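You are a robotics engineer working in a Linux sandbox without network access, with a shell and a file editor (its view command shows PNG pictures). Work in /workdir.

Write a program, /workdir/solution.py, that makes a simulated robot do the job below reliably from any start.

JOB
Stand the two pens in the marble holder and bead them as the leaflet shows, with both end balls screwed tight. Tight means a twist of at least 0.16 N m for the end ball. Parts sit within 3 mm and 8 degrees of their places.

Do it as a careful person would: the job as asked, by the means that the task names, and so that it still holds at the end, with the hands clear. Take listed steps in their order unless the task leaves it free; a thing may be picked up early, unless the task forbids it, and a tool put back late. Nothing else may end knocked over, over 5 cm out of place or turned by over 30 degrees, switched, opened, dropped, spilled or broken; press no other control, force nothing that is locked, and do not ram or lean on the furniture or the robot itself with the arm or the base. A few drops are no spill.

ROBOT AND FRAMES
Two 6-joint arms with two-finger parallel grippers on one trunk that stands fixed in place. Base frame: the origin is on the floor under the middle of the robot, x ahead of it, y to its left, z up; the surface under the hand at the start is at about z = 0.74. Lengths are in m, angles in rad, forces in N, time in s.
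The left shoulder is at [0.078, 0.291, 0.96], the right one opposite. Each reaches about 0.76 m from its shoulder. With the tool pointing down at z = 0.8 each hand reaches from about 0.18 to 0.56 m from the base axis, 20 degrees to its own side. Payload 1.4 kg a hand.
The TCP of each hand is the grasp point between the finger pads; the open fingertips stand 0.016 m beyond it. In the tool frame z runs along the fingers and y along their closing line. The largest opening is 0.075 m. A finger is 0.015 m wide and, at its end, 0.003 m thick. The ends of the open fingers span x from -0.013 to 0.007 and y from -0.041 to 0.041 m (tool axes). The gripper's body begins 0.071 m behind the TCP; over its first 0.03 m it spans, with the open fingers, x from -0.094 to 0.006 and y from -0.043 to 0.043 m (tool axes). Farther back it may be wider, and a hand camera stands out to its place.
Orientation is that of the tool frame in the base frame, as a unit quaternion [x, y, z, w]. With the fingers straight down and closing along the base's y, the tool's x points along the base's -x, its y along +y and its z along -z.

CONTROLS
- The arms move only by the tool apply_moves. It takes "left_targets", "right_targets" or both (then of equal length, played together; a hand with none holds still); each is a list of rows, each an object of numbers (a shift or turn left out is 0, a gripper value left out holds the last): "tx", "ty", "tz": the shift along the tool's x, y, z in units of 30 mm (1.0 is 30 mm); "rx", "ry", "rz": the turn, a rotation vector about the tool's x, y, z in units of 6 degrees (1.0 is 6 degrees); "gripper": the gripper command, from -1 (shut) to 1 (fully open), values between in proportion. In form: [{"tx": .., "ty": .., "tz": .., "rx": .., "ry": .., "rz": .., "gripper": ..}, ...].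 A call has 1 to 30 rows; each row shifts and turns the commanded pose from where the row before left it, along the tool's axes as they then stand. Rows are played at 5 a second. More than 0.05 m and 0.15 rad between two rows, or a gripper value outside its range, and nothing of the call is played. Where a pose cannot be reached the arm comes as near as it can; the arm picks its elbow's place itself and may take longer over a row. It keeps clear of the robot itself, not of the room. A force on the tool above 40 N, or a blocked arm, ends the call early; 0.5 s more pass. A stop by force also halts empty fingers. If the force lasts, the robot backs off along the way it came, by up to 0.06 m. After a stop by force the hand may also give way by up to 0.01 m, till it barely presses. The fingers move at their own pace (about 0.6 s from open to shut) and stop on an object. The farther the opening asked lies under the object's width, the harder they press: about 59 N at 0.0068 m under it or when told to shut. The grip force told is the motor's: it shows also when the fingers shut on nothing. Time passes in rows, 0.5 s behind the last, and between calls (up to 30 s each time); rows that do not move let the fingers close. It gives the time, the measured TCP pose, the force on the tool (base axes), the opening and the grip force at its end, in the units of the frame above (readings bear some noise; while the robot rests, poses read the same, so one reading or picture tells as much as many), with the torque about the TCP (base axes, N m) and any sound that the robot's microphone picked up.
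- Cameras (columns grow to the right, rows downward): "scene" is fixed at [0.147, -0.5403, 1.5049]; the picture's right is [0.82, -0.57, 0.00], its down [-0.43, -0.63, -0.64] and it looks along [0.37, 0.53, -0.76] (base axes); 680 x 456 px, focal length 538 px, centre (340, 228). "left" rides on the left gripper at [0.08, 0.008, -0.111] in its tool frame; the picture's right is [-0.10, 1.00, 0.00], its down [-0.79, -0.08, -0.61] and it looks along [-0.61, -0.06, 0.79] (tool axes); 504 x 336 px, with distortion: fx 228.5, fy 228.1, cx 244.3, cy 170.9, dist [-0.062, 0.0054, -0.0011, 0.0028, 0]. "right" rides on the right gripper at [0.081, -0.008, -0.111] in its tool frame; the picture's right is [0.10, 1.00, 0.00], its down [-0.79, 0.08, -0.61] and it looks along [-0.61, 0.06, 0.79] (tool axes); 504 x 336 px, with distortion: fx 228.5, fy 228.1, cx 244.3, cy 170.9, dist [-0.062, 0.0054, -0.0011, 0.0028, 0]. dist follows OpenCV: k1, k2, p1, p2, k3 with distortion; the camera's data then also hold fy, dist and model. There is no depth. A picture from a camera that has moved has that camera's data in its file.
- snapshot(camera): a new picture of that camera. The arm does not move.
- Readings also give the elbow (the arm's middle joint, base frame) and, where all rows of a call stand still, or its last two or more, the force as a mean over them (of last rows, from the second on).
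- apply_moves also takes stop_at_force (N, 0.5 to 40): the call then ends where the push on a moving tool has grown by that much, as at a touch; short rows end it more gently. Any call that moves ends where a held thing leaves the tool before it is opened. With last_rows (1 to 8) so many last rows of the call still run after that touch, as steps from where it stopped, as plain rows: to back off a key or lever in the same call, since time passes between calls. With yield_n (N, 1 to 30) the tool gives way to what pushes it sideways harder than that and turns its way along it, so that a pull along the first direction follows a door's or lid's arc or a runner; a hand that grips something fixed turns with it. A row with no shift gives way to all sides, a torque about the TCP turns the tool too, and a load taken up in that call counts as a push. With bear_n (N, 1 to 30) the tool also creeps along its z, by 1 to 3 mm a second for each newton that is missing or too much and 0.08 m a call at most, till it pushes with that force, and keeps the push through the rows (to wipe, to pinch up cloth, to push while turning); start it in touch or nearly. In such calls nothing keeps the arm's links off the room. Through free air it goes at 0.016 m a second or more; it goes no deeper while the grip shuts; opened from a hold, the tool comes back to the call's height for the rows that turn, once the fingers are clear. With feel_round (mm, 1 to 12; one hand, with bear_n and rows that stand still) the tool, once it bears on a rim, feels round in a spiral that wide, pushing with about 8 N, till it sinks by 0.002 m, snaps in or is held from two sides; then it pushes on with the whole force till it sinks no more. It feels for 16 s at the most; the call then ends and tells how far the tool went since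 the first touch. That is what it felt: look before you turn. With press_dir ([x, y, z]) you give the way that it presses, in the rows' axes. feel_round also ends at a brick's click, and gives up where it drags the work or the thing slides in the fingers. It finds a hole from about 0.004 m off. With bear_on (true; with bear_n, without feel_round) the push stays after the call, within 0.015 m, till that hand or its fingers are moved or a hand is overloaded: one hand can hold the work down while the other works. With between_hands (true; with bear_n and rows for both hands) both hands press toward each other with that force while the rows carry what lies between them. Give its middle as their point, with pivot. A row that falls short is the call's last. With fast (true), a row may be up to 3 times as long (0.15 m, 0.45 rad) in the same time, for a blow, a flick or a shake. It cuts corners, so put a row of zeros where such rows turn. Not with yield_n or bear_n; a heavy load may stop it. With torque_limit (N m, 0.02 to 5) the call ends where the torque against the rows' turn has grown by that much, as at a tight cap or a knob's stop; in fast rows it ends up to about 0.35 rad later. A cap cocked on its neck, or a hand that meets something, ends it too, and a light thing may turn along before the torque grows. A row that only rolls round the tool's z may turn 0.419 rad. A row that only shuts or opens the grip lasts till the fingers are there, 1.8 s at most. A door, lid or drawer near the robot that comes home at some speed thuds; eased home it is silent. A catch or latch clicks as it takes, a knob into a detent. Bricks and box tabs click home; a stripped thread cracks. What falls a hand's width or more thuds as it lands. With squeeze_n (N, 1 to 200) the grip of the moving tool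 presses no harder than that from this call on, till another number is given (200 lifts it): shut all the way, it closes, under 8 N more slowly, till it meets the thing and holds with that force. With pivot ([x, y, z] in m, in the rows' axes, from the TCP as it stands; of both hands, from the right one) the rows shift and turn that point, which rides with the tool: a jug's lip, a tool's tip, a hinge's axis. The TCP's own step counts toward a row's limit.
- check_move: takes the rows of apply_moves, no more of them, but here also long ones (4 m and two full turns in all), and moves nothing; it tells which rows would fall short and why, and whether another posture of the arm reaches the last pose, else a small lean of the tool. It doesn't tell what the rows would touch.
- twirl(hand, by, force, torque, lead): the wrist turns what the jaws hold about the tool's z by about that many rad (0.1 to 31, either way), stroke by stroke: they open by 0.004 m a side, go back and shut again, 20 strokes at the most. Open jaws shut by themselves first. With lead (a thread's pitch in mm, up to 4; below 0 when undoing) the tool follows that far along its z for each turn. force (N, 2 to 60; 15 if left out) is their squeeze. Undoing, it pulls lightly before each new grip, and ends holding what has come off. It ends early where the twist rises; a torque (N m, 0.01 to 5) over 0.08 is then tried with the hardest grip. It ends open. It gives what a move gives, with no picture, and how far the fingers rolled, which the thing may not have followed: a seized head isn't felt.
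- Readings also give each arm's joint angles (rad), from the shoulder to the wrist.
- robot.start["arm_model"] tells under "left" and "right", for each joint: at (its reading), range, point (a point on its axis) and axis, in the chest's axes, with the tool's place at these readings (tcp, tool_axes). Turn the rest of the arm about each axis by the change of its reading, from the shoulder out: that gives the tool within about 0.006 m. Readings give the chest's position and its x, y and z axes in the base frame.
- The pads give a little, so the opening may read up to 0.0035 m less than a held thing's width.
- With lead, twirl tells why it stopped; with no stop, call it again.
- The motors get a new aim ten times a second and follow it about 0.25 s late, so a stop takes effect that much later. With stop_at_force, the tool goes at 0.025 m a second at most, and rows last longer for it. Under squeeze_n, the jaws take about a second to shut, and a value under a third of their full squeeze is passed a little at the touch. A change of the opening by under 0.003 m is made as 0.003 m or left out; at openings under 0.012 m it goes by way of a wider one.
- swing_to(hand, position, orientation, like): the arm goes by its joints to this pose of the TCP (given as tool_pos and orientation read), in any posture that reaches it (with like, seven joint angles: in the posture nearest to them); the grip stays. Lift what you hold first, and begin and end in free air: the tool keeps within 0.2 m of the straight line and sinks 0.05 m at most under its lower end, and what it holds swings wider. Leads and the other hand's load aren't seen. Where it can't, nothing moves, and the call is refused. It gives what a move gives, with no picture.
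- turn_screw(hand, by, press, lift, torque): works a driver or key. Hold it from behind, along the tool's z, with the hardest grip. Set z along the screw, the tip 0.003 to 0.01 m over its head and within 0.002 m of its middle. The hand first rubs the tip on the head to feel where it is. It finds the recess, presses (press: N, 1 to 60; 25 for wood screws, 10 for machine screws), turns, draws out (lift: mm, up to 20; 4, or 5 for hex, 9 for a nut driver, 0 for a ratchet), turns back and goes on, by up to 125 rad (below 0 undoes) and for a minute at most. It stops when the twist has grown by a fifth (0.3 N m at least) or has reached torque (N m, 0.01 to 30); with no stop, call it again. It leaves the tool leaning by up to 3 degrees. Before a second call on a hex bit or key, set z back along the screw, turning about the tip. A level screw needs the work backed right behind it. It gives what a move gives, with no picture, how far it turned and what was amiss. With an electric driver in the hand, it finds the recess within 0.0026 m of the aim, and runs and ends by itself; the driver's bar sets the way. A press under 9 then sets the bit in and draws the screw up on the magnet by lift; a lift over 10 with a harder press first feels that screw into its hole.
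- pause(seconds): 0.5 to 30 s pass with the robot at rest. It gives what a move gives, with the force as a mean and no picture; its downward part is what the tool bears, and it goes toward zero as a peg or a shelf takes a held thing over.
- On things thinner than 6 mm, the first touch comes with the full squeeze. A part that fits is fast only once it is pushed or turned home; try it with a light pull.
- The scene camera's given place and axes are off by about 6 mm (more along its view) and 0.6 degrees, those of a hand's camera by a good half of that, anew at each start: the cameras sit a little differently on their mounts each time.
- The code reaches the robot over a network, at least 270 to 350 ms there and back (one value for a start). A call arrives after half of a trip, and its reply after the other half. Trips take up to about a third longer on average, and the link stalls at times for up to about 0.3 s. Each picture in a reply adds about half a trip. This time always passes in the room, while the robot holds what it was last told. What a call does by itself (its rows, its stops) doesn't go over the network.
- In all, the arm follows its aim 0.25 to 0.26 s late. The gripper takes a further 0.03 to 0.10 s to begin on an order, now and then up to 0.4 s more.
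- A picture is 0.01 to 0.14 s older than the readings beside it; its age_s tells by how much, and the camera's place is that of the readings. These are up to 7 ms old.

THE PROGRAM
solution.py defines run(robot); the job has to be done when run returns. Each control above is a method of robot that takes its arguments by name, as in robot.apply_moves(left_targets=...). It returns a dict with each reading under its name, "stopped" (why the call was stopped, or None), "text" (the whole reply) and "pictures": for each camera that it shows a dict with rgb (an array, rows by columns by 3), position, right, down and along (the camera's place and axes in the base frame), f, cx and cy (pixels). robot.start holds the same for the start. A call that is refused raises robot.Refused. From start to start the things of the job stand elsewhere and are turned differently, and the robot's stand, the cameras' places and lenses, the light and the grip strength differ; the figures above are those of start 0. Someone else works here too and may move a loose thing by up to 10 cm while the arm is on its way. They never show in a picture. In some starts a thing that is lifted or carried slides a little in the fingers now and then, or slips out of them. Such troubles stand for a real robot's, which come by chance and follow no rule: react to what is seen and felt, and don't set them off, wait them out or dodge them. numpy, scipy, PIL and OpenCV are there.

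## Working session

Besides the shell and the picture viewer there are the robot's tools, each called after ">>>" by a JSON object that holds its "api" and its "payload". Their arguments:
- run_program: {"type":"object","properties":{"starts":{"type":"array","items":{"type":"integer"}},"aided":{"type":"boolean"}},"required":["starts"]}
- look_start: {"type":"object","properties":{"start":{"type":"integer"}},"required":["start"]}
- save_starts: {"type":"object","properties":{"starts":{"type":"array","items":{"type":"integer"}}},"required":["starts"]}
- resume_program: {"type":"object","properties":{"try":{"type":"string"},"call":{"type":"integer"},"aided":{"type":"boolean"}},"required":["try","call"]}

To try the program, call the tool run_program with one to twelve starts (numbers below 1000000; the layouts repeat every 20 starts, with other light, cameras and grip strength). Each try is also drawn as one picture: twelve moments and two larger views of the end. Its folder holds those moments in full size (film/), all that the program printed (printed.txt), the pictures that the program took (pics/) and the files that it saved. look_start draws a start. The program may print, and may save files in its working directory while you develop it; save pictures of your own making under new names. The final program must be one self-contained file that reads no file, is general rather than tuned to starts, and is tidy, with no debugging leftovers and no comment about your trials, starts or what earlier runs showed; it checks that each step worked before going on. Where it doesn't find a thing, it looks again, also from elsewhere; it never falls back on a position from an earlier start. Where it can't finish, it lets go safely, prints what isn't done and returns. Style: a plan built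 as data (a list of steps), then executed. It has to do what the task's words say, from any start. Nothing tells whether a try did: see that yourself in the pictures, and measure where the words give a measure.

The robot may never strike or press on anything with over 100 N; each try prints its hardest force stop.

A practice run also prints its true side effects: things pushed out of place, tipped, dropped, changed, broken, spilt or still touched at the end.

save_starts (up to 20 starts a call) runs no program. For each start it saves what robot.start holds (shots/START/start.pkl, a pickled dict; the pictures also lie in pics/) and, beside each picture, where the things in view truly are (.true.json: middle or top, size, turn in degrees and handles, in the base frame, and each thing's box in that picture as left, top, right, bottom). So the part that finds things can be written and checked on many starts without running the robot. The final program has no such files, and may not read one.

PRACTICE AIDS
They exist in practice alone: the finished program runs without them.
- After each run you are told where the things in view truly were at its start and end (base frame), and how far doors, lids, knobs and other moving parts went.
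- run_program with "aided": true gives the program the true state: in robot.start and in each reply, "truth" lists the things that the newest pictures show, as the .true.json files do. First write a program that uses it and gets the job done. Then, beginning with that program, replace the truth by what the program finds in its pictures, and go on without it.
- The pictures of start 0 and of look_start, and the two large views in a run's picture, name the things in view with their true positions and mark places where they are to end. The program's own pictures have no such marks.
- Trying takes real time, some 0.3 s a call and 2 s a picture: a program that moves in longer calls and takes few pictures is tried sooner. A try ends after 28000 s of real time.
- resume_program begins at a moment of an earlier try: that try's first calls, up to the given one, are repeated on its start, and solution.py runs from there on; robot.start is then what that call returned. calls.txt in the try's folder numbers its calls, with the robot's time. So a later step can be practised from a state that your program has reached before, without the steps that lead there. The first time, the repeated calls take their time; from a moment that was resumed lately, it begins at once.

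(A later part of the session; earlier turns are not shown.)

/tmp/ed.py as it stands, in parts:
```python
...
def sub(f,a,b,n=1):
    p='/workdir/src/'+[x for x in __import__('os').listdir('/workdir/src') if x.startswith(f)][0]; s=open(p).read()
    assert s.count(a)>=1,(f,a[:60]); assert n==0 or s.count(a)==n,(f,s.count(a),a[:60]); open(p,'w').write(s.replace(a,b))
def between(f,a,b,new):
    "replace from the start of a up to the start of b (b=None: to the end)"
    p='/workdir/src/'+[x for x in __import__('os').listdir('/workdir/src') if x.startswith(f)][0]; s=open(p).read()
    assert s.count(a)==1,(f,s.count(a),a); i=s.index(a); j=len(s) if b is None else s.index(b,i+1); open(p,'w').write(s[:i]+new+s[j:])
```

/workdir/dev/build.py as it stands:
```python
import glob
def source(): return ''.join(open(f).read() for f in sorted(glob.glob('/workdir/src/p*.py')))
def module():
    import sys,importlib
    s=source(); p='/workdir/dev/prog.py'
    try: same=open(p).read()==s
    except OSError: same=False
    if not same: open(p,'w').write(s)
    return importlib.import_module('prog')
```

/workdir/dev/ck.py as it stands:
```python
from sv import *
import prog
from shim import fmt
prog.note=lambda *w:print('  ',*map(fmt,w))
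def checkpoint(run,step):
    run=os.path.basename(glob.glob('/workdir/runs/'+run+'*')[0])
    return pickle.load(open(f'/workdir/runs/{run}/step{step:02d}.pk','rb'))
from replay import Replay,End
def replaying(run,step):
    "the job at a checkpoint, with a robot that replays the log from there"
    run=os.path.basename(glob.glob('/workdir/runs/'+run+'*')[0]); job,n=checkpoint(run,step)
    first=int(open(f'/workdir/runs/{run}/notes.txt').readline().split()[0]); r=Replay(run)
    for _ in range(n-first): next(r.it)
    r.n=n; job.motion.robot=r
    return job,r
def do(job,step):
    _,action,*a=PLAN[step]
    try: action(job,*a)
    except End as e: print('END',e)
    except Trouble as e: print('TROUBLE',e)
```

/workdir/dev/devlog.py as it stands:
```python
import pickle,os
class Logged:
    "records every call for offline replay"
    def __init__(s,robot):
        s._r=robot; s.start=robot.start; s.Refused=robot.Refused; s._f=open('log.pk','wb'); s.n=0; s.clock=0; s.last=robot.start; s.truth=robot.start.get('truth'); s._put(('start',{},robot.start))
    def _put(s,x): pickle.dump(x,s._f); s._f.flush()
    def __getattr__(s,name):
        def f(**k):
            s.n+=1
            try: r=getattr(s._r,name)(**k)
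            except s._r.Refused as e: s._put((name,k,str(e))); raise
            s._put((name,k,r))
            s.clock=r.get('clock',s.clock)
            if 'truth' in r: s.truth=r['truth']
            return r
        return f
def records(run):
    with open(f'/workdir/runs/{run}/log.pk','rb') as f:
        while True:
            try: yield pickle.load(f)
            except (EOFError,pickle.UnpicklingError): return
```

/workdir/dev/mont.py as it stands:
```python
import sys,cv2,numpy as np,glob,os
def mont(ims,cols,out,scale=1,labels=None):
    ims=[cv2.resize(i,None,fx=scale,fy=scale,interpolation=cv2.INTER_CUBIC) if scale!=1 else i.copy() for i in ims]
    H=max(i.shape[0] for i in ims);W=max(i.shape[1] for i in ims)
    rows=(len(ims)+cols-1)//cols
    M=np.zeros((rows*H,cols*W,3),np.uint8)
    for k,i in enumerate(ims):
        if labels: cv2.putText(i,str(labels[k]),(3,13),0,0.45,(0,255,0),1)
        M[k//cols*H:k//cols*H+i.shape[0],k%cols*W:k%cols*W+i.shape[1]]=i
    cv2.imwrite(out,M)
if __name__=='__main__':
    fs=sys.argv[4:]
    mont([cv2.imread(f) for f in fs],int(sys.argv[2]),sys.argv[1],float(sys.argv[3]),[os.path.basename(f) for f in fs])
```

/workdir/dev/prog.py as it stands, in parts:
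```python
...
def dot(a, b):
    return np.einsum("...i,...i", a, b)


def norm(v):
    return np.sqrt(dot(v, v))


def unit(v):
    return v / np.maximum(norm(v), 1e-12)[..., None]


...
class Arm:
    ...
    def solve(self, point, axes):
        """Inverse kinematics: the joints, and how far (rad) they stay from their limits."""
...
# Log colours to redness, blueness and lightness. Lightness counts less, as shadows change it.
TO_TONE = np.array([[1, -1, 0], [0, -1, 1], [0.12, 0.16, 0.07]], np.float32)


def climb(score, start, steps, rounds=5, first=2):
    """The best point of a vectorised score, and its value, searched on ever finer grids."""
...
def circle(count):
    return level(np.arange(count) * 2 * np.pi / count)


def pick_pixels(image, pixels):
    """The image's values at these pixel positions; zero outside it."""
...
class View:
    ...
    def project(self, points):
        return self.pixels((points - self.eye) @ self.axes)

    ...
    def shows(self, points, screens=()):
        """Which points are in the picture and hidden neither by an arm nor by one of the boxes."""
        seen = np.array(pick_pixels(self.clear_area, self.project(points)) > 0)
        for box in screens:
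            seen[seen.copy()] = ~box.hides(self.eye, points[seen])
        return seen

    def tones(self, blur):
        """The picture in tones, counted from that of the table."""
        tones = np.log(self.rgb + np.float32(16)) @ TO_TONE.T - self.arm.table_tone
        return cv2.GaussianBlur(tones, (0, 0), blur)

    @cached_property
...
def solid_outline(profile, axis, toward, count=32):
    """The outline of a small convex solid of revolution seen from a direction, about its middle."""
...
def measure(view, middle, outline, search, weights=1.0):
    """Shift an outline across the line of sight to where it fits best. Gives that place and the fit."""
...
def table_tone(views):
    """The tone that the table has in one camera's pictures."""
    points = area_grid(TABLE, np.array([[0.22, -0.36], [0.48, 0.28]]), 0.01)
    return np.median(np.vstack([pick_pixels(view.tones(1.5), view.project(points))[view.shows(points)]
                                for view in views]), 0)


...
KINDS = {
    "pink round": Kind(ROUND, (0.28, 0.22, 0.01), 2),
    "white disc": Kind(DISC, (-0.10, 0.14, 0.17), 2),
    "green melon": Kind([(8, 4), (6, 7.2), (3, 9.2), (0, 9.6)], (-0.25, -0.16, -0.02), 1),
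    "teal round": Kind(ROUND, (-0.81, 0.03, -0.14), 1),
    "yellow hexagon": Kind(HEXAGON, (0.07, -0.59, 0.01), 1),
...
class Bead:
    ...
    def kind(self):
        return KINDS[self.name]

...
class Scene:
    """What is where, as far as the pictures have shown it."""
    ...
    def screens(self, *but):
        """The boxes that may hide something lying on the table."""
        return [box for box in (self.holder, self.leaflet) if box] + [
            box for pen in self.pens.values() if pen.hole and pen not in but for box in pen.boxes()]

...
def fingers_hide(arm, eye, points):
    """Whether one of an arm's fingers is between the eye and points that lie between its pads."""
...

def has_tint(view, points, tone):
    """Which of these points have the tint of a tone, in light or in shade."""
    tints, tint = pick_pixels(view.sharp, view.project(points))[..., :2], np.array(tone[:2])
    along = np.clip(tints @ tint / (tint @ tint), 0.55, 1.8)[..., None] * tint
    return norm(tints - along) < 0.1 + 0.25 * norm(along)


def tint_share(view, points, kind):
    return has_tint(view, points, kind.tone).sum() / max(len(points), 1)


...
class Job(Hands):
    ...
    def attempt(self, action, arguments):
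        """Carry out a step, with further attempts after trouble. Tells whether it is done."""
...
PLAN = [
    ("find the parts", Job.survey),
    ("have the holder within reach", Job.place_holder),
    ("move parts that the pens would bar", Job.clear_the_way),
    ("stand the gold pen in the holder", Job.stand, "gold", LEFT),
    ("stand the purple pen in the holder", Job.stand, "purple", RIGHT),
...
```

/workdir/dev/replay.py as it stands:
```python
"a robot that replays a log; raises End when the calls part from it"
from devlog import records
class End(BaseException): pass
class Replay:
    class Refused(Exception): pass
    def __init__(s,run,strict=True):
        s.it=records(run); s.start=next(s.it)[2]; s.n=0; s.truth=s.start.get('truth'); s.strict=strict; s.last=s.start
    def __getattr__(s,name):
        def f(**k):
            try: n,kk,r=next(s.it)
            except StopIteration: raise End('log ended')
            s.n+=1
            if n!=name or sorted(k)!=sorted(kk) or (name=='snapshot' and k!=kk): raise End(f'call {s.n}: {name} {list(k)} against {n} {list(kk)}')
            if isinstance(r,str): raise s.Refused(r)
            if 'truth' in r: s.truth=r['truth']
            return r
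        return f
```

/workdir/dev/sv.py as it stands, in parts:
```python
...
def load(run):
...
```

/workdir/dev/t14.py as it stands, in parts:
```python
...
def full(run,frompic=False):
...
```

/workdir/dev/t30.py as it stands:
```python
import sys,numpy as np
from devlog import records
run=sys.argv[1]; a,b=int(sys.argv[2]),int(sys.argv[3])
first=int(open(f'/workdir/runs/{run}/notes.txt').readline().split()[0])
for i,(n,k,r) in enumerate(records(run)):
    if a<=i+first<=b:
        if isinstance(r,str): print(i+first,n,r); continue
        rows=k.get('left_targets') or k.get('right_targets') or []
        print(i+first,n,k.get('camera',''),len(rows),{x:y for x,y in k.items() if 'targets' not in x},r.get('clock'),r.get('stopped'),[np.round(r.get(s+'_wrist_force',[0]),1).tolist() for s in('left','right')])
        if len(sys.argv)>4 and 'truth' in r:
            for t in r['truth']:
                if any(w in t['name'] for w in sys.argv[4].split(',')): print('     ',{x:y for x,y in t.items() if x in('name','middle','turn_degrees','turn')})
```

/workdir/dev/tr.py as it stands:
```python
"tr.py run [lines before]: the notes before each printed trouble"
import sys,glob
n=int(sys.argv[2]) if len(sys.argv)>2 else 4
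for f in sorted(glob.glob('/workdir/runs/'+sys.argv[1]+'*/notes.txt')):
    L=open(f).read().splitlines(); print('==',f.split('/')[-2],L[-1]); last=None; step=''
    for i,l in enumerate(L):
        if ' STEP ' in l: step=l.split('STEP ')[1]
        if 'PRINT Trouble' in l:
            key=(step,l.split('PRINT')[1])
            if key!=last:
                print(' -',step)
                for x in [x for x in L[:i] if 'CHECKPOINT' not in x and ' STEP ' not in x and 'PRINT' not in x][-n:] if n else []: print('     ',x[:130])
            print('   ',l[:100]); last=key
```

```bash
cd /workdir/dev; python3 tr.py 045 0; cat selfc.py | head -30; cat pics.py
```

```text
== 045_start100 1088 1963 END cpu 61
 - tighten gold
    743 1292 PRINT Trouble: the left arm cannot reach along the line.
 - tighten purple
    997 1734 PRINT Trouble: the left arm cannot reach along the line.
== 045_start101 236 513 END cpu 51
 - stand purple -1
    104 224 PRINT Trouble: the purple pen cannot be made out.
 - stand purple -1
    127 274 PRINT Trouble: the purple pen is out of reach.
 - stand purple -1
    169 367 PRINT Trouble: the purple pen cannot be made out.
 - stand purple -1
    178 387 PRINT Trouble: the purple pen is out of reach.
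    187 410 PRINT Trouble: the purple pen is out of reach.
    234 508 PRINT Trouble: the purple pen is out of reach.
== 045_start105 1066 2029 END cpu 103
 - stand gold 1
    72 166 PRINT Trouble: the gold pen is out of reach.
 - thread gold pink round 0
    224 439 PRINT Trouble: the fingers met something on the way down.
 - thread gold pink round 4
    599 1181 PRINT Trouble: the right hand does not hold the pink round.
 - thread gold pink round 4
    633 1252 PRINT Trouble: the part is no longer where it was.
 - tighten gold
    1009 1925 PRINT Trouble: the left arm has no clear way.
    1020 1944 PRINT Trouble: the left arm has no clear way.
    1031 1964 PRINT Trouble: the left arm has no clear way.
    1042 1983 PRINT Trouble: the left arm has no clear way.
    1053 2003 PRINT Trouble: the left arm has no clear way.
    1064 2024 PRINT Trouble: the left arm has no clear way.
== 045_start106 1040 2007 END cpu 59
 - tighten gold
    538 887 PRINT Trouble: the right arm has no clear way.
    549 904 PRINT Trouble: the right arm has no clear way.
 - tighten purple
    904 1718 PRINT Trouble: the left arm cannot reach along the line.
== 045_start111 1193 2268 END cpu 85
 - thread gold pink round 4
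    283 495 PRINT Trouble: the part is no longer where it was.
 - thread purple orange hexagon 3
    527 878 PRINT Trouble: the fingers met something on the way down.
 - thread purple orange hexagon 3
    605 1045 PRINT Trouble: the part is no longer where it was.
 - tighten gold
    830 1480 PRINT Trouble: the left arm cannot reach along the line.
 - tighten purple
    978 1769 PRINT Trouble: the right arm stopped: out of reach.
    1003 1813 PRINT Trouble: the right arm stopped: out of reach.
== 045_start118 812 1334 END cpu 75
 - clear_the_way
    56 125 PRINT Trouble: the part is no longer where it was.
    73 160 PRINT Trouble: the part is no longer where it was.
 - thread gold white disc 1
    217 417 PRINT Trouble: the target is not where it was.
 - thread purple orange hexagon 3
    683 1082 PRINT Trouble: the orange hexagon does not go onto the rod.
 - thread gold end ball 5
    769 1220 PRINT Trouble: the end ball is out of reach.
    776 1240 PRINT Trouble: the end ball is out of reach.
    786 1269 PRINT Trouble: the end ball is out of reach.
    793 1284 PRINT Trouble: the end ball is out of reach.
    803 1312 PRINT Trouble: the end ball is out of reach.
    810 1327 PRINT Trouble: the end ball is out of reach.
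from lib import *
import re,collections,aik
D=sum([pickle.load(open(f'/workdir/runs/026_start{s}/probe.pkl','rb')) for s in(6,16)],[])
C=collections.Counter()
for d in D:
    m=re.search(r'row (\d+): ([^;]*);',d['t']); d['row']=int(m[1]) if m else None; d['why']=m[2] if m else 'ok'
    C[re.sub(r'\d','',d['why']),d['row']==1]+=1
if __name__=='__main__':
    print(C); print([d['t'][:420] for d in D if 'body' in d['why']][:2])
    st=pickle.load(open('/workdir/shots/6/start.pkl','rb')); print(st['arm_model']['left'])
"pics.py out cols scale run:call[,call..] ...: montage of logged snapshots, turned upright"
import sys,cv2; from mont import mont; from devlog import records
import numpy as np,glob,os
ims=[];lab=[]
for a in sys.argv[4:]:
    run,calls=a.split(':'); run=os.path.basename(glob.glob('/workdir/runs/'+run+'*')[0]); calls=[int(c) for c in calls.split(',')]
    first=int(open(f'/workdir/runs/{run}/notes.txt').readline().split()[0])
    for i,(n,k,r) in enumerate(records(run)):
        if i+first in calls and n=='snapshot': ims.append(np.ascontiguousarray(r['pictures'][k['camera']]['rgb'][::-1,::-1,::-1])); lab.append(f"{run} {i+first} {k['camera']}")
mont(ims,int(sys.argv[2]),'/workdir/tmp/'+sys.argv[1],float(sys.argv[3]),lab)
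```

```bash
cd /workdir/dev; grep -n "^60[0-5] \|^59[0-9] " ../runs/045_start111/notes.txt | cut -c1-150; python3 t30.py 045_start111 598 605; python3 pics.py a.png 3 1.0 045_start111:601,603,605,604,602 045_start105:631,633 045_start118:54,56; python3 tt.py 045_start105 615 635 bead 0.33 0.1 0.001 | head -0; cat tt.py
```

```text
360:599 1036 examined orange hexagon [0.359 -0.059 0.749] [0 0 1] 0.135 3
361:605 1045 PRINT Trouble: the part is no longer where it was.
362:605 1045 STEP thread purple orange hexagon 3
598 apply_moves  12 {} 1035.9 None [[0.7, -0.3, 0.3], [-3.9, -3.4, 0.8]]
599 snapshot right 0 {'camera': 'right'} None None [[0], [0]]
600 apply_moves  11 {} 1040.1 None [[0.8, -0.6, -0.6], [1.9, 2.5, -0.5]]
601 apply_moves  1 {'squeeze_n': 200} 1041.5 None [[1.1, -0.2, 0.3], [-0.2, -1.7, 0.4]]
602 apply_moves  1 {} 1042.5 None [[0.7, 0.0, 0.7], [1.3, 1.9, -0.3]]
603 snapshot right 0 {'camera': 'right'} None None [[0], [0]]
604 apply_moves  5 {} 1044.7 None [[0.8, -0.7, -0.1], [-1.2, -1.7, 1.1]]
605 snapshot right 0 {'camera': 'right'} None None [[0], [0]]
"tt.py run a b name x y: where things of that name near x y truly were, whenever that changed"
import sys,numpy as np,glob,os
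from devlog import records
run=os.path.basename(glob.glob('/workdir/runs/'+sys.argv[1]+'*')[0]); a,b=int(sys.argv[2]),int(sys.argv[3]); name=sys.argv[4]; p=np.array([float(x) for x in sys.argv[5:7]])
first=int(open(f'/workdir/runs/{run}/notes.txt').readline().split()[0]); last=None
for i,(n,k,r) in enumerate(records(run)):
    if a<=i+first<=b and not isinstance(r,str):
        T=[t for t in r.get('truth',[]) if name in t['name']]
        if not T: continue
        t=min(T,key=lambda t:np.hypot(*(np.array(t['centre'][:2])-p)))
        if np.hypot(*(np.array(t['centre'][:2])-p))<float(sys.argv[7] if len(sys.argv)>7 else .12):
            now=np.r_[np.array(t['centre'])*1e3,t['tilt']/2]
            if last is None or np.abs(now-last).max()>1.5: print(i+first,r.get('clock'),t['centre'],'tilt',t['tilt'],(r.get('stopped') or '')[:60]); last=now; p=np.array(t['centre'][:2])
```

View /workdir/tmp/a.png

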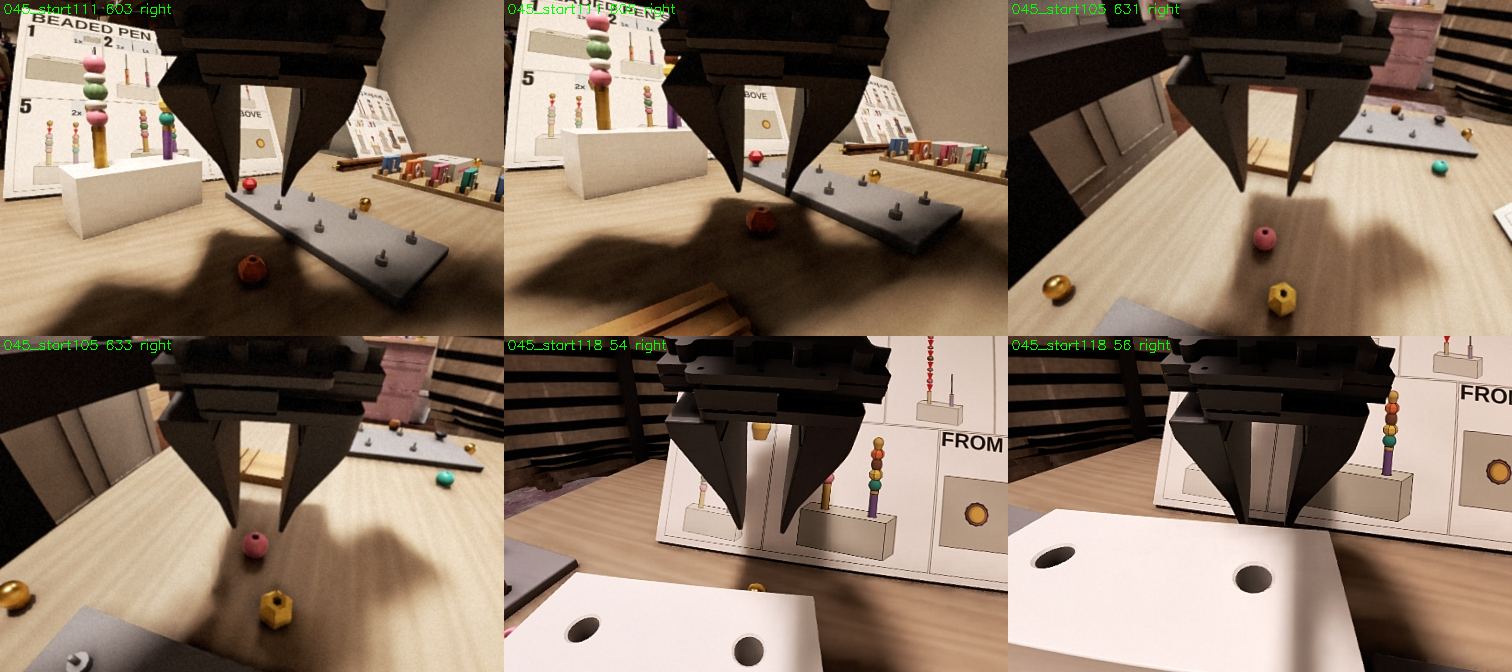

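```bash
cd /workdir/dev; cat > t47.py <<'E'
from ck import *
run,step,calls=sys.argv[1],int(sys.argv[2]),[int(c) for c in sys.argv[3].split(',')]
job,r=replaying(run,step)
old=prog.Scene.sight
prog.note=lambda *a:None
def sight(s,view,bead,search):
    if r.n in calls and norm(view.eye-bead.middle)<.22:
        toward=unit(view.eye-bead.middle); o=solid_outline(bead.kind.profile,bead.axis,toward)
        seen=view.shows(bead.middle+1.15*o[0],s.screens())
        if seen.any():
          for se in(search,.01):
            f,fit=measure(view,bead.middle,o,se,seen/seen.mean()); pts=f+.6*o[0][seen]
            print(r.n,bead.name,'seen',seen.mean(),'off',(f-bead.middle)*1e3,'fit %.2f'%fit,'share %.2f'%tint_share(view,pts,bead.kind),np.median(pick_pixels(view.sharp,view.project(pts)),0),bead.kind.tone,np.median(pick_pixels(view.rgb,view.project(pts)),0), 'around',np.median(pick_pixels(view.sharp,view.project(f+1.6*o[0])),0))
    return old(s,view,bead,search)
prog.Scene.sight=sight
_,action,*a=PLAN[step]
try: job.attempt(action,a)
except End as e: print('END',e)
E
python3 t47.py 045_start111 13 603,605; python3 t47.py 045_start105 9 631,633
```

```text
Trouble: the fingers met something on the way down.
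603 orange hexagon seen 1.0 off [-0.42  1.79 -1.92] fit 0.58 share 0.28 [ 0.79 -0.2  -0.55] (0.4, -0.39, -0.07) [59.5 13.5  4. ] around [ 0.2  -0.14 -0.52]
603 orange hexagon seen 1.0 off [-0.42  1.79 -1.92] fit 0.58 share 0.28 [ 0.79 -0.2  -0.55] (0.4, -0.39, -0.07) [59.5 13.5  4. ] around [ 0.2  -0.14 -0.52]
605 orange hexagon seen 1.0 off [-0.44  0.68 -1.63] fit 0.54 share 0.00 [ 0.73 -0.05 -0.62] (0.4, -0.39, -0.07) [41.  8.  3.] around [ 0.19 -0.1  -0.53]
605 orange hexagon seen 1.0 off [-0.44  0.68 -1.63] fit 0.54 share 0.00 [ 0.73 -0.05 -0.62] (0.4, -0.39, -0.07) [41.  8.  3.] around [ 0.19 -0.1  -0.53]
Trouble: the part is no longer where it was.
Trouble: the right hand does not hold the pink round.
631 pink round seen 1.0 off [0.33 0.14 0.04] fit 0.53 share 0.44 [ 0.61  0.17 -0.25] (0.28, 0.22, 0.01) [125.   52.   49.5] around [ 0.15 -0.09 -0.22]
631 pink round seen 1.0 off [0.33 0.14 0.04] fit 0.53 share 0.44 [ 0.61  0.17 -0.25] (0.28, 0.22, 0.01) [125.   52.   49.5] around [ 0.15 -0.09 -0.22]
633 pink round seen 1.0 off [-0.42 -0.34 -0.2 ] fit 0.53 share 0.31 [ 0.63  0.16 -0.29] (0.28, 0.22, 0.01) [111.5  45.   43.5] around [ 0.14 -0.09 -0.22]
633 pink round seen 1.0 off [-0.42 -0.34 -0.2 ] fit 0.53 share 0.31 [ 0.63  0.16 -0.29] (0.28, 0.22, 0.01) [111.5  45.   43.5] around [ 0.14 -0.09 -0.22]
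Trouble: the part is no longer where it was.
```

```bash
cd /workdir/dev; cp prog.py prog045.py; cat > t48.py <<'E'
from ck import *
"tones of sighted beads, by replay"
prog.note=lambda *a:None; prog.print=lambda *a:None
D=[]
old=prog.Scene.sight; oldf=prog.fit_bead
def keep(kind,view,name,f,o,seen,fit,k):
    pts=f+k*o[0][seen]
    D.append(dict(kind=kind,run=run,n=r.n,name=name,fit=fit,dist=norm(view.eye-f),tones=pick_pixels(view.sharp,view.project(pts)),rgb=pick_pixels(view.rgb,view.project(pts)),
       around=pick_pixels(view.sharp,view.project(f+1.6*o[0][seen])),table=view.arm.table_tone.copy(),share=tint_share(view,pts,KINDS[name]),
       crop=cv2.getRectSubPix(view.rgb,(48,48),tuple(map(float,view.project(f))))))
def sight(s,view,bead,search):
    toward=unit(view.eye-bead.middle)
    if toward[2]>.1 and norm(view.eye-bead.middle)<.4 and view.shows(bead.middle):
        o=solid_outline(bead.kind.profile,bead.axis,toward); seen=view.shows(bead.middle+1.15*o[0],s.screens())
        if seen.mean()>.9:
            f,fit=measure(view,bead.middle,o,search,seen/seen.mean()); keep('lying',view,bead.name,f,o,seen,fit,.6)
    return old(s,view,bead,search)
def fb(view,name,middle,axis,search,hand=None):
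    o=solid_outline(KINDS[name].profile,axis,unit(view.eye-middle))
    seen=~fingers_hide(hand,view.eye,middle+o[0]) if hand else view.shows(middle+o[0])
    if seen.mean()>.3:
        f,fit=measure(view,middle,o,search,seen/seen.mean())
        if hand: seen=seen&~fingers_hide(hand,view.eye,f+.7*o[0])
        if seen.any(): keep('own' if hand is view.arm else 'held' if hand else 'ball',view,name,f,o,seen,fit,.7)
    return oldf(view,name,middle,axis,search,hand)
prog.Scene.sight=sight; prog.fit_bead=fb
for run in sys.argv[2:]:
    for step in range(5,18):
        try: job,r=replaying(run,step)
        except FileNotFoundError: continue
        _,action,*a=PLAN[step]
        try: job.attempt(action,a)
        except End as e: print(run,step,'END',e)
pickle.dump(D,open(sys.argv[1],'wb')); print(len(D))
E
(python3 t48.py ../tmp/tones1.pk 045_start100 045_start105 045_start106 & python3 t48.py ../tmp/tones2.pk 045_start111 045_start118; wait)
```

```text
577
045_start100 7 END call 262: apply_moves ['right_targets'] against apply_moves ['left_targets']
045_start105 5 END call 252: apply_moves ['right_targets'] against snapshot ['camera']
045_start105 6 END call 291: apply_moves ['left_targets'] against apply_moves ['right_targets']
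846
```

```bash
cd /workdir/dev; cat > t49.py <<'E'
from sv import *
D=pickle.load(open('../tmp/tones1.pk','rb'))+pickle.load(open('../tmp/tones2.pk','rb'))
import matplotlib; matplotlib.use('Agg')
E
python3 t49.py 2>&1 | tail -1; cat > t49.py <<'E'
from sv import *
D=pickle.load(open('../tmp/tones1.pk','rb'))+pickle.load(open('../tmp/tones2.pk','rb'))
names=[n for n in KINDS]; ims=[]
for n in names[:8]:
    im=np.full((330,370,3),255,np.uint8); k=np.array(KINDS[n].tone)
    P=lambda t:(int(170+t[0]*130),int(150-t[1]*170))
    cv2.line(im,P((-2,0)),P((2,0)),(200,200,200)); cv2.line(im,P((0,-2)),P((0,2)),(200,200,200))
    for d in D:
        if d['name']==n and d['fit']>.3:
            t=np.median(d['tones'],0); dk=np.clip((k[2]-t[2]+.1)/.6,0,1)
            c=(int(255*dk),int(180*(1-dk)),int(255*(1-dk)))
            (cv2.circle(im,P(t),3,c,1 if d['share']>.5 else -1))
    cv2.drawMarker(im,P(k),(0,0,0)); cv2.putText(im,n,(5,320),0,.5,(0,0,0)); ims.append(im)
mont(ims,4,'/workdir/tmp/a.png',1.0)
for d in D:
    if d['fit']>.3 and d['share']<.55: print(d['run'][-3:],d['n'],d['kind'],d['name'],'fit %.2f share %.2f'%(d['fit'],d['share']),np.median(d['tones'],0),np.median(d['around'],0))
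E
python3 t49.py | head -70
```

```text
ModuleNotFoundError: No module named 'matplotlib'
100 439 own yellow hexagon fit 0.57 share 0.41 [ 0.18 -0.11 -0.39] [ 0.01  0.02 -0.19]
100 443 own yellow hexagon fit 0.59 share 0.41 [ 0.18 -0.13 -0.39] [ 0.01  0.02 -0.22]
100 481 own brown barrel fit 0.54 share 0.31 [ 0.32  0.12 -0.5 ] [ 0.01  0.03 -0.31]
100 484 own brown barrel fit 0.55 share 0.34 [ 0.28  0.09 -0.54] [ 0.02  0.   -0.32]
100 505 lying orange hexagon fit 0.62 share 0.50 [ 0.67 -0.21 -0.35] [ 0.07 -0.04 -0.36]
100 507 lying orange hexagon fit 0.59 share 0.34 [ 0.64 -0.13 -0.42] [ 0.06 -0.01 -0.36]
100 519 own orange hexagon fit 0.58 share 0.34 [ 0.5   0.07 -0.54] [ 0.01  0.01 -0.29]
100 528 own orange hexagon fit 0.59 share 0.34 [ 0.5   0.08 -0.56] [ 0.01  0.02 -0.3 ]
100 535 own orange hexagon fit 0.58 share 0.34 [ 0.58  0.01 -0.49] [ 0.02  0.01 -0.28]
100 539 own orange hexagon fit 0.61 share 0.34 [ 0.58  0.06 -0.54] [ 0.02  0.02 -0.33]
105 208 lying pink round fit 0.58 share 0.16 [ 0.63  0.15 -0.37] [ 0.21 -0.16 -0.43]
105 210 lying pink round fit 0.55 share 0.19 [ 0.63  0.15 -0.37] [ 0.22 -0.17 -0.48]
105 241 lying pink round fit 0.47 share 0.34 [ 0.54  0.25 -0.44] [-0.03  0.12 -0.23]
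105 283 lying white disc fit 0.50 share 0.12 [ 0.07 -0.02 -0.15] [ 0.03  0.08 -0.44]
105 319 lying green melon fit 0.54 share 0.53 [-0.18 -0.25 -0.54] [ 0.19 -0.17 -0.43]
105 365 lying white disc fit 0.48 share 0.38 [0.04 0.21 0.06] [ 0.02 -0.03 -0.01]
105 369 lying white disc fit 0.51 share 0.00 [ 0.64  0.13 -0.44] [ 0.17 -0.05 -0.41]
105 404 own white disc fit 0.45 share 0.41 [ 0.04  0.01 -0.27] [ 0.05 -0.01 -0.22]
105 434 own white disc fit 0.44 share 0.47 [ 0.04  0.02 -0.26] [ 0.07 -0.03 -0.19]
105 461 lying pink round fit 0.45 share 0.03 [ 0.48  0.03 -0.66] [ 0.43 -0.08 -0.55]
105 461 lying pink round fit 0.45 share 0.03 [ 0.22 -0.12 -0.45] [ 0.06 -0.05 -0.05]
105 463 lying pink round fit 0.35 share 0.00 [ 0.38 -0.08 -0.6 ] [ 0.3  -0.07 -0.36]
105 465 lying pink round fit 0.39 share 0.28 [-0.02  0.11 -0.76] [ 0.01  0.08 -0.74]
105 492 lying pink round fit 0.63 share 0.16 [ 0.63  0.16 -0.31] [ 0.15 -0.13 -0.35]
105 496 lying end ball fit 0.31 share 0.00 [-0.05  0.15 -0.78] [-0.03  0.14 -0.76]
105 501 lying pink round fit 0.45 share 0.00 [ 0.36 -0.34 -0.16] [ 0.06 -0.03 -0.21]
105 539 lying pink round fit 0.58 share 0.25 [ 0.63  0.14 -0.44] [ 0.18 -0.09 -0.31]
105 543 lying pink round fit 0.58 share 0.19 [ 0.63  0.14 -0.44] [ 0.18 -0.11 -0.31]
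105 549 lying pink round fit 0.61 share 0.41 [ 0.61  0.14 -0.37] [-0.02  0.02  0.03]
105 569 lying pink round fit 0.58 share 0.31 [ 0.67  0.16 -0.43] [ 0.19 -0.15 -0.42]
105 571 lying pink round fit 0.58 share 0.09 [ 0.65  0.15 -0.31] [ 0.21 -0.18 -0.43]
105 612 lying pink round fit 0.46 share 0.28 [0.01 0.21 0.07] [-0.02  0.02  0.02]
105 615 lying pink round fit 0.61 share 0.41 [ 0.62  0.13 -0.31] [ 0.1  -0.07 -0.08]
105 631 lying pink round fit 0.53 share 0.44 [ 0.61  0.17 -0.25] [ 0.15 -0.09 -0.22]
105 633 lying pink round fit 0.53 share 0.31 [ 0.63  0.16 -0.29] [ 0.14 -0.09 -0.22]
105 648 lying pink round fit 0.54 share 0.53 [ 0.6   0.18 -0.19] [ 0.16 -0.11 -0.2 ]
105 650 lying pink round fit 0.55 share 0.34 [ 0.64  0.16 -0.31] [ 0.16 -0.11 -0.25]
105 753 own yellow hexagon fit 0.57 share 0.38 [ 0.22 -0.19 -0.65] [-0.01  0.02  0.02]
105 804 lying brown barrel fit 0.61 share 0.44 [ 0.51 -0.12 -0.61] [ 0.15 -0.11 -0.28]
105 815 lying brown barrel fit 0.43 share 0.47 [ 0.49 -0.14 -0.6 ] [ 0.23 -0.17 -0.54]
105 827 own brown barrel fit 0.62 share 0.38 [ 0.33 -0.   -0.68] [-0.01  0.01 -0.02]
105 833 own brown barrel fit 0.60 share 0.34 [ 0.4   0.01 -0.68] [-0.    0.01  0.01]
105 836 own brown barrel fit 0.62 share 0.44 [ 0.38 -0.02 -0.69] [-0.01  0.01  0.  ]
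105 839 own brown barrel fit 0.62 share 0.41 [ 0.4  -0.02 -0.69] [-0.    0.01  0.01]
105 849 own brown barrel fit 0.62 share 0.38 [ 0.46  0.06 -0.69] [-0.01  0.01  0.  ]
105 858 own brown barrel fit 0.61 share 0.47 [ 0.37 -0.04 -0.66] [-0.01  0.    0.01]
105 864 own brown barrel fit 0.62 share 0.38 [ 0.4  -0.01 -0.69] [-0.01 -0.    0.  ]
105 875 own brown barrel fit 0.62 share 0.44 [ 0.41  0.03 -0.7 ] [-0.01  0.01 -0.  ]
105 951 own orange hexagon fit 0.64 share 0.31 [ 0.61  0.01 -0.67] [0.   0.02 0.01]
105 954 own orange hexagon fit 0.65 share 0.38 [ 0.64  0.   -0.64] [-0.01  0.01  0.01]
105 989 own end ball fit 0.62 share 0.53 [ 0.29 -0.42 -0.58] [ 0.02  0.05 -0.23]
106 391 own yellow hexagon fit 0.59 share 0.53 [ 0.21 -0.46 -0.42] [ 0.    0.02 -0.44]
106 409 own yellow hexagon fit 0.58 share 0.53 [ 0.18 -0.52 -0.42] [ 0.01  0.01 -0.45]
106 442 own brown barrel fit 0.64 share 0.31 [ 0.25  0.07 -0.68] [-0.06  0.06  0.  ]
106 463 lying orange hexagon fit 0.47 share 0.53 [ 0.49 -0.21 -0.28] [-0.08  0.07  0.11]
106 474 own orange hexagon fit 0.57 share 0.31 [ 0.57  0.08 -0.58] [ 0.01  0.01 -0.42]
106 477 own orange hexagon fit 0.57 share 0.34 [ 0.57  0.04 -0.58] [ 0.01  0.02 -0.42]
111 132 own pink round fit 0.60 share 0.53 [ 0.54  0.16 -0.66] [ 0.05  0.03 -0.23]
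111 135 own pink round fit 0.59 share 0.47 [ 0.52  0.16 -0.69] [ 0.04  0.01 -0.31]
111 138 own pink round fit 0.58 share 0.53 [ 0.54  0.14 -0.68] [ 0.05 -0.   -0.2 ]
111 144 own pink round fit 0.57 share 0.47 [ 0.5   0.14 -0.7 ] [ 0.05  0.03 -0.23]
111 147 own pink round fit 0.59 share 0.47 [ 0.51  0.14 -0.69] [ 0.05 -0.01 -0.28]
111 162 lying white disc fit 0.48 share 0.00 [ 0.08 -0.03 -0.3 ] [-0.02  0.11 -0.46]
111 164 lying white disc fit 0.48 share 0.00 [ 0.08 -0.03 -0.3 ] [-0.02  0.11 -0.46]
111 275 lying pink round fit 0.62 share 0.47 [ 0.62  0.17 -0.35] [ 0.08 -0.05 -0.16]
111 277 lying pink round fit 0.62 share 0.47 [ 0.62  0.17 -0.35] [ 0.08 -0.05 -0.16]
111 301 lying pink round fit 0.62 share 0.06 [ 0.67  0.1  -0.52] [ 0.12 -0.06 -0.35]
111 399 own yellow hexagon fit 0.60 share 0.53 [ 0.24 -0.4  -0.55] [ 0.03 -0.   -0.37]
111 403 own yellow hexagon fit 0.60 share 0.53 [ 0.24 -0.36 -0.53] [ 0.03  0.01 -0.37]
111 412 own yellow hexagon fit 0.60 share 0.53 [ 0.25 -0.52 -0.49] [ 0.04 -0.01 -0.27]
```

View /workdir/tmp/a.png

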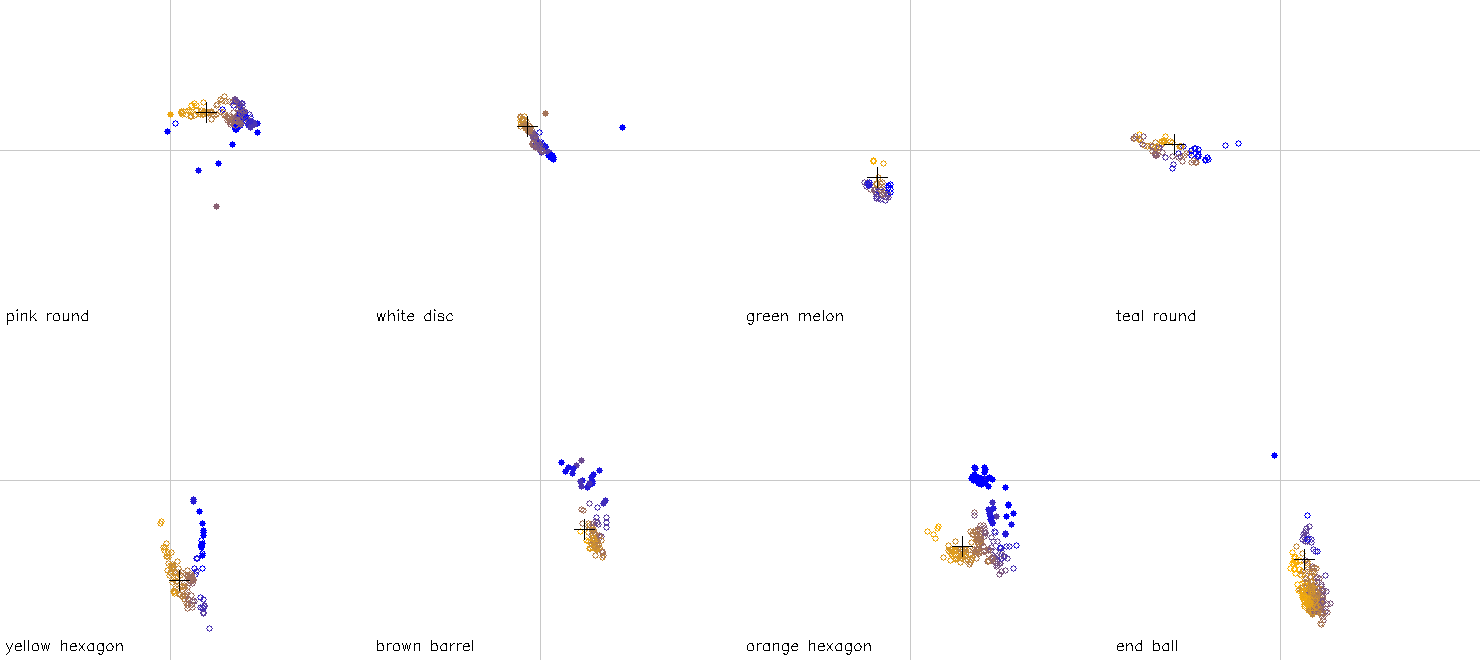

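```bash
cd /workdir/dev; cat > t50.py <<'E'
from sv import *
from scipy.optimize import minimize
D=pickle.load(open('../tmp/tones1.pk','rb'))+pickle.load(open('../tmp/tones2.pk','rb'))
D=[d for d in D if d['fit']>.42]
INV=np.linalg.inv(TO_TONE)
def locus(tone,table,b,w,top,lo=-4.5):
    rgb=np.clip((np.exp(INV@(tone+table))-16)/top,.01,.99)**(1/b)
    s=np.arange(lo,1.6,.15)[:,None]
    x=rgb/(1-rgb)*np.exp(s+np.clip(s,-1.5,0)*w*np.array([-1,0,1]))
    return np.log(top*(x/(1+x))**b+16)@TO_TONE.T-table
def miss(t,L): 
    d=norm((t[:,None]-L)*[1,1,1]); return d.min(1),L[d.argmin(1)]
def loss(p,rep=False):
    cache={}; e=[]
    for d in D:
        key=(d['name'],d['table'].tobytes())
        if key not in cache: cache[key]=locus(np.array(KINDS[d['name']].tone),d['table'],*p)
        e.append(np.median(miss(d['tones'],cache[key])[0]))
    e=np.array(e)
    if rep:
        for n in KINDS:
            x=e[[d['name']==n for d in D]]
            if len(x): print(n,len(x),np.percentile(x,[50,90,98,100]))
    return np.minimum(e,.25).mean()
if __name__=='__main__':
    print({d['run']:d['table'] for d in D})
    for p0 in([1,0,255],[.7,.1,255]):
        r=minimize(lambda p:loss([p[0],p[1],p[2]*255]),[p0[0],p0[1]+.05,1],method='Nelder-Mead',options=dict(maxfev=120)); print(r.x,r.fun)
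    loss([r.x[0],r.x[1],r.x[2]*255],True)
    print(loss([1,0,255]),loss([1,r.x[1],255]))
E
python3 t50.py
```

```text
{'045_start100': array([ 0.15, -0.26,  1.77], dtype=float32), '045_start105': array([ 0.12, -0.17,  1.81], dtype=float32), '045_start106': array([ 0.16, -0.2 ,  1.77], dtype=float32), '045_start111': array([ 0.09, -0.18,  1.82], dtype=float32), '045_start118': array([ 0.15, -0.14,  1.84], dtype=float32)}
[2.92 0.07 1.53] 0.10561652859708724
[3.98 0.06 1.61] 0.10539776283866913
pink round 194 [0.06 0.1  0.13 0.54]
white disc 127 [0.06 0.1  0.12 0.6 ]
green melon 61 [0.08 0.15 0.16 0.16]
teal round 77 [0.09 0.23 0.29 0.3 ]
yellow hexagon 133 [0.09 0.14 0.16 0.18]
brown barrel 98 [0.08 0.13 0.15 0.17]
orange hexagon 205 [0.08 0.14 0.19 0.2 ]
end ball 295 [0.2  0.25 0.28 0.33]
red hexagon 97 [0.08 0.13 0.16 0.19]
blue round 47 [0.06 0.14 0.18 0.19]
black disc 26 [0.05 0.11 0.12 0.12]
0.12967309016763048 0.12695072192582557
```

```bash
cd /workdir/dev; cat > t51.py <<'E'
from sv import *
from scipy.optimize import minimize
D=pickle.load(open('../tmp/tones1.pk','rb'))+pickle.load(open('../tmp/tones2.pk','rb'))
bad={('105',369),('105',461),('105',501),('105',612)}
D=[d for d in D if d['fit']>.42 and (d['run'][-3:],d['n']) not in bad]
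INV=np.linalg.inv(TO_TONE); POW=np.geomspace(6,.6,24)[:,None]
def locus(tone,table,top,w):
    rgb=np.maximum(np.exp(INV@(tone+table))-16,1)
    return np.log(top*(rgb/top)**(POW**(1+w*np.array([-1,0,1])))+16)@TO_TONE.T-table
def test(t,L,lo,hi,a,b):
    ref=np.stack([np.interp(t[:,2],L[:,2],L[:,k]) for k in(0,1)],-1)
    along=np.clip(dot(t[:,:2],ref)/dot(ref,ref),lo,hi)[:,None]*ref
    return norm(t[:,:2]-along)/(a+b*norm(along))
def old(t,tone):
    tint=np.array(tone[:2]); along=np.clip(t[:,:2]@tint/(tint@tint),.55,1.8)[:,None]*tint
    return norm(t[:,:2]-along)/(.1+.25*norm(along))
names=list(KINDS)
def report(f,full=False):
    S=np.array([[np.mean(f(d['tones'],n,d['table'])<1) for n in names] for d in D]); own=np.array([names.index(d['name']) for d in D])
    A=np.array([[np.mean(f(d['around'],n,d['table'])<1) for n in names] for d in D if d['kind']=='lying'])
    o=S[np.arange(len(D)),own]; S2=S.copy(); S2[np.arange(len(D)),own]=np.nan
    print('own<.5 %.3f <.4 %.3f'%((o<.5).mean(),(o<.4).mean()),'other>.5 %.3f'%((S2>.5).sum()/np.isfinite(S2).sum()),'around>.5',(A>.5).mean(0))
    if full:
        for i,n in enumerate(names): print('%15s'%n,(S[own==i]>.5).mean(0))
        for d,x in zip(D,o):
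            if x<.5: print(d['run'][-3:],d['n'],d['kind'],d['name'],round(x,2),np.median(d['tones'],0))
if __name__=='__main__':
    def loss(p):
        c={}; e=[]
        for d in D:
            k=(d['name'],d['run'],d['table'].tobytes())
            if k not in c: c[k]=locus(np.array(KINDS[d['name']].tone),d['table'],p[0]*400,p[1])
            e.append(np.median(test(d['tones'],c[k],.8,1.4,.1,.15)))
        return np.mean(e)
    r=minimize(loss,[1,.05],method='Nelder-Mead',options=dict(maxfev=60)); print(r.x,r.fun)
    report(lambda t,n,tb:old(t,KINDS[n].tone))
    for q in[(.55,1.8,.1,.25),(.7,1.5,.1,.15),(.7,1.6,.08,.2),(.7,1.6,.1,.2),(.6,1.6,.08,.15)]:
        print(q); report(lambda t,n,tb:test(t,locus(np.array(KINDS[n].tone),tb,r.x[0]*400,r.x[1]),*q),q==(.7,1.6,.08,.2))
E
python3 t51.py
```

```text
[2.12 0.06] 0.32525257840874827
own<.5 0.080 <.4 0.054 other>.5 0.078 around>.5 [0.03 0.63 0.   0.   0.   0.2  0.13 0.08 0.   0.09 0.73]
(0.55, 1.8, 0.1, 0.25)
own<.5 0.001 <.4 0.000 other>.5 0.101 around>.5 [0.   0.8  0.02 0.   0.01 0.54 0.03 0.14 0.   0.13 0.6 ]
(0.7, 1.5, 0.1, 0.15)
own<.5 0.001 <.4 0.001 other>.5 0.070 around>.5 [0.   0.72 0.   0.   0.   0.2  0.   0.01 0.   0.   0.46]
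(0.7, 1.6, 0.08, 0.2)
own<.5 0.002 <.4 0.001 other>.5 0.074 around>.5 [0.   0.62 0.   0.   0.   0.16 0.   0.01 0.   0.   0.39]
     pink round [1.   0.   0.   0.   0.   0.   0.   0.   0.58 0.   0.  ]
     white disc [0.   0.99 0.   0.   0.   0.   0.   0.   0.   0.06 0.68]
    green melon [0. 0. 1. 0. 0. 0. 0. 0. 0. 0. 0.]
     teal round [0. 0. 0. 1. 0. 0. 0. 0. 0. 0. 0.]
 yellow hexagon [0.   0.   0.   0.   0.99 0.02 0.   0.98 0.   0.   0.  ]
   brown barrel [0.01 0.   0.   0.   0.   1.   0.98 0.15 0.   0.   0.  ]
 orange hexagon [0.11 0.   0.   0.   0.01 0.94 1.   0.09 0.05 0.   0.  ]
       end ball [0. 0. 0. 0. 1. 0. 0. 1. 0. 0. 0.]
    red hexagon [0.08 0.   0.   0.   0.   0.   0.   0.   1.   0.   0.  ]
     blue round [0. 0. 0. 0. 0. 0. 0. 0. 0. 1. 0.]
     black disc [0.   0.15 0.   0.   0.   0.   0.   0.   0.   0.04 1.  ]
105 276 lying orange hexagon 0.47 [ 0.13 -0.3  -0.01]
105 365 lying white disc 0.28 [0.04 0.21 0.06]
105 624 lying yellow hexagon 0.44 [-0.07 -0.25  0.04]
(0.7, 1.6, 0.1, 0.2)
own<.5 0.001 <.4 0.000 other>.5 0.082 around>.5 [0.   0.73 0.   0.   0.   0.26 0.   0.02 0.   0.   0.47]
(0.6, 1.6, 0.08, 0.15)
own<.5 0.006 <.4 0.003 other>.5 0.071 around>.5 [0.   0.63 0.   0.   0.   0.21 0.   0.02 0.   0.   0.42]
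```

```bash
cd /workdir/dev; cat ed.py; python3 - <<'E'
from ed import *
sub('p2a','''TO_TONE = np.array([[1, -1, 0], [0, -1, 1], [0.12, 0.16, 0.07]], np.float32)
''','''TO_TONE = np.array([[1, -1, 0], [0, -1, 1], [0.12, 0.16, 0.07]], np.float32)
BLACK_LEVEL, SHADE_PIVOT = np.float32(16), 850
SHADE_POWERS = np.geomspace(6, 0.6, 24)[:, None]**[0.94, 1.0, 1.06]
''')
sub('p2a','''        tones = np.log(self.rgb + np.float32(16)) @ TO_TONE.T - self.arm.table_tone
        return cv2.GaussianBlur(tones, (0, 0), blur)
''','''        return cv2.GaussianBlur(self.tone_of(self.rgb), (0, 0), blur)

    def tone_of(self, colours):
        return np.log(colours + BLACK_LEVEL) @ TO_TONE.T - self.arm.table_tone

    def shades(self, tone):
        """The tones that a thing of this tone takes on, from deep shade to glaring light."""
        colour = np.maximum(np.exp(np.linalg.solve(TO_TONE, tone + self.arm.table_tone)) - BLACK_LEVEL, 1)
        return self.tone_of(SHADE_PIVOT * (colour / SHADE_PIVOT)**SHADE_POWERS)
''')
between('p4','def has_tint','def tint_share','''def has_tint(view, points, tone):
    """Which of these points have the tint of a tone, in whatever light or shade they lie."""
    tones, shades = pick_pixels(view.sharp, view.project(points)), view.shades(tone)
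    tint = np.stack([np.interp(tones[..., 2], shades[:, 2], shades[:, k]) for k in (0, 1)], -1)
    along = np.clip(dot(tones[..., :2], tint) / dot(tint, tint), 0.7, 1.5)[..., None] * tint
    return norm(tones[..., :2] - along) < 0.1 + 0.15 * norm(along)


''')
E
cat > cases.py <<'E'
from ck import *
class U(pickle.Unpickler):
    def persistent_load(s,i): return None
def cases(pat,who=None):
    for f in sorted(glob.glob('/workdir/runs/'+pat+'*/case*.pk')):
        c=U(open(f,'rb')).load()
        if who is None or c['who'] in who:
            c['id']=f.split('/')[-2][-8:].replace('start','')+':'+str(int(f[-7:-3])); c['view'].__dict__.pop('sharp',None); yield c
E
python3 - <<'E'
import sys; sys.path.insert(0,'/workdir/dev')
from cases import *
import collections
C=list(cases('045_start118')); print(collections.Counter(c['who'] for c in C))
c=[c for c in C if c['who']=='line_up'][20]; print(c['id'],c['step'])
for t in c['truth']:
    if 'pen' in t['name'] or t['centre'][2]>.85: print(t)
E
cat t42.py | head -30
```

```text
import sys
def sub(f,a,b,n=1):
    p='/workdir/src/'+[x for x in __import__('os').listdir('/workdir/src') if x.startswith(f)][0]; s=open(p).read()
    assert s.count(a)>=1,(f,a[:60]); assert n==0 or s.count(a)==n,(f,s.count(a),a[:60]); open(p,'w').write(s.replace(a,b))
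def between(f,a,b,new):
    "replace from the start of a up to the start of b (b=None: to the end)"
    p='/workdir/src/'+[x for x in __import__('os').listdir('/workdir/src') if x.startswith(f)][0]; s=open(p).read()
    assert s.count(a)==1,(f,s.count(a),a); i=s.index(a); j=len(s) if b is None else s.index(b,i+1); open(p,'w').write(s[:i]+new+s[j:])
Counter({'line_up': 112, 'confirm': 11, 'bring_pen_over': 2})
118:270 ('gold', 'white disc', 1)
{'name': 'marble pen holder', 'centre': [0.509, -0.056, 0.768], 'size': [0.13, 0.06, 0.056], 'yaw': -80.0, 'tilt': 0, 'foot_top_z': [0.74, 0.796]}
{'name': 'beadable pen', 'centre': [0.503, -0.019, 0.827], 'size': [0.011, 0.011, 0.162], 'yaw': -74.0, 'tilt': 2, 'foot_top_z': [0.746, 0.908]}
{'name': 'disc bead', 'centre': [0.498, -0.021, 0.918], 'size': [0.017, 0.017, 0.008], 'yaw': -2.0, 'tilt': 0, 'foot_top_z': [0.914, 0.922]}
{'name': 'beadable pen', 'centre': [0.515, -0.091, 0.827], 'size': [0.011, 0.011, 0.162], 'yaw': -48.0, 'tilt': 0, 'foot_top_z': [0.746, 0.908]}
from t16 import *
import prog
from shim import fmt
for run in RUNS[int(sys.argv[1])::2]:
    O=surveyed(run); S=O.scene; old=dict(S.pens); out=[]
    prog.note=lambda n,h,s,f,r,t,m:out.append('%s%s s%.2f f%.2f lead%.2f t%.2f%s'%(n[0],'RT'[h<.75],s,f[np.argmax(r)],abs(r[0]-r[1]),t,'' if norm((m-old[n].middle)[:2])<.006 else ' X'))
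    for n in list(old): ok=S.find_pen(n,O.calibration.views); out.append('=%d'%(ok and norm(S.pens[n].middle-old[n].middle)<.006))
    print(run[-2:],"|".join(o for o in out if o[1]!="T"),flush=True)
```

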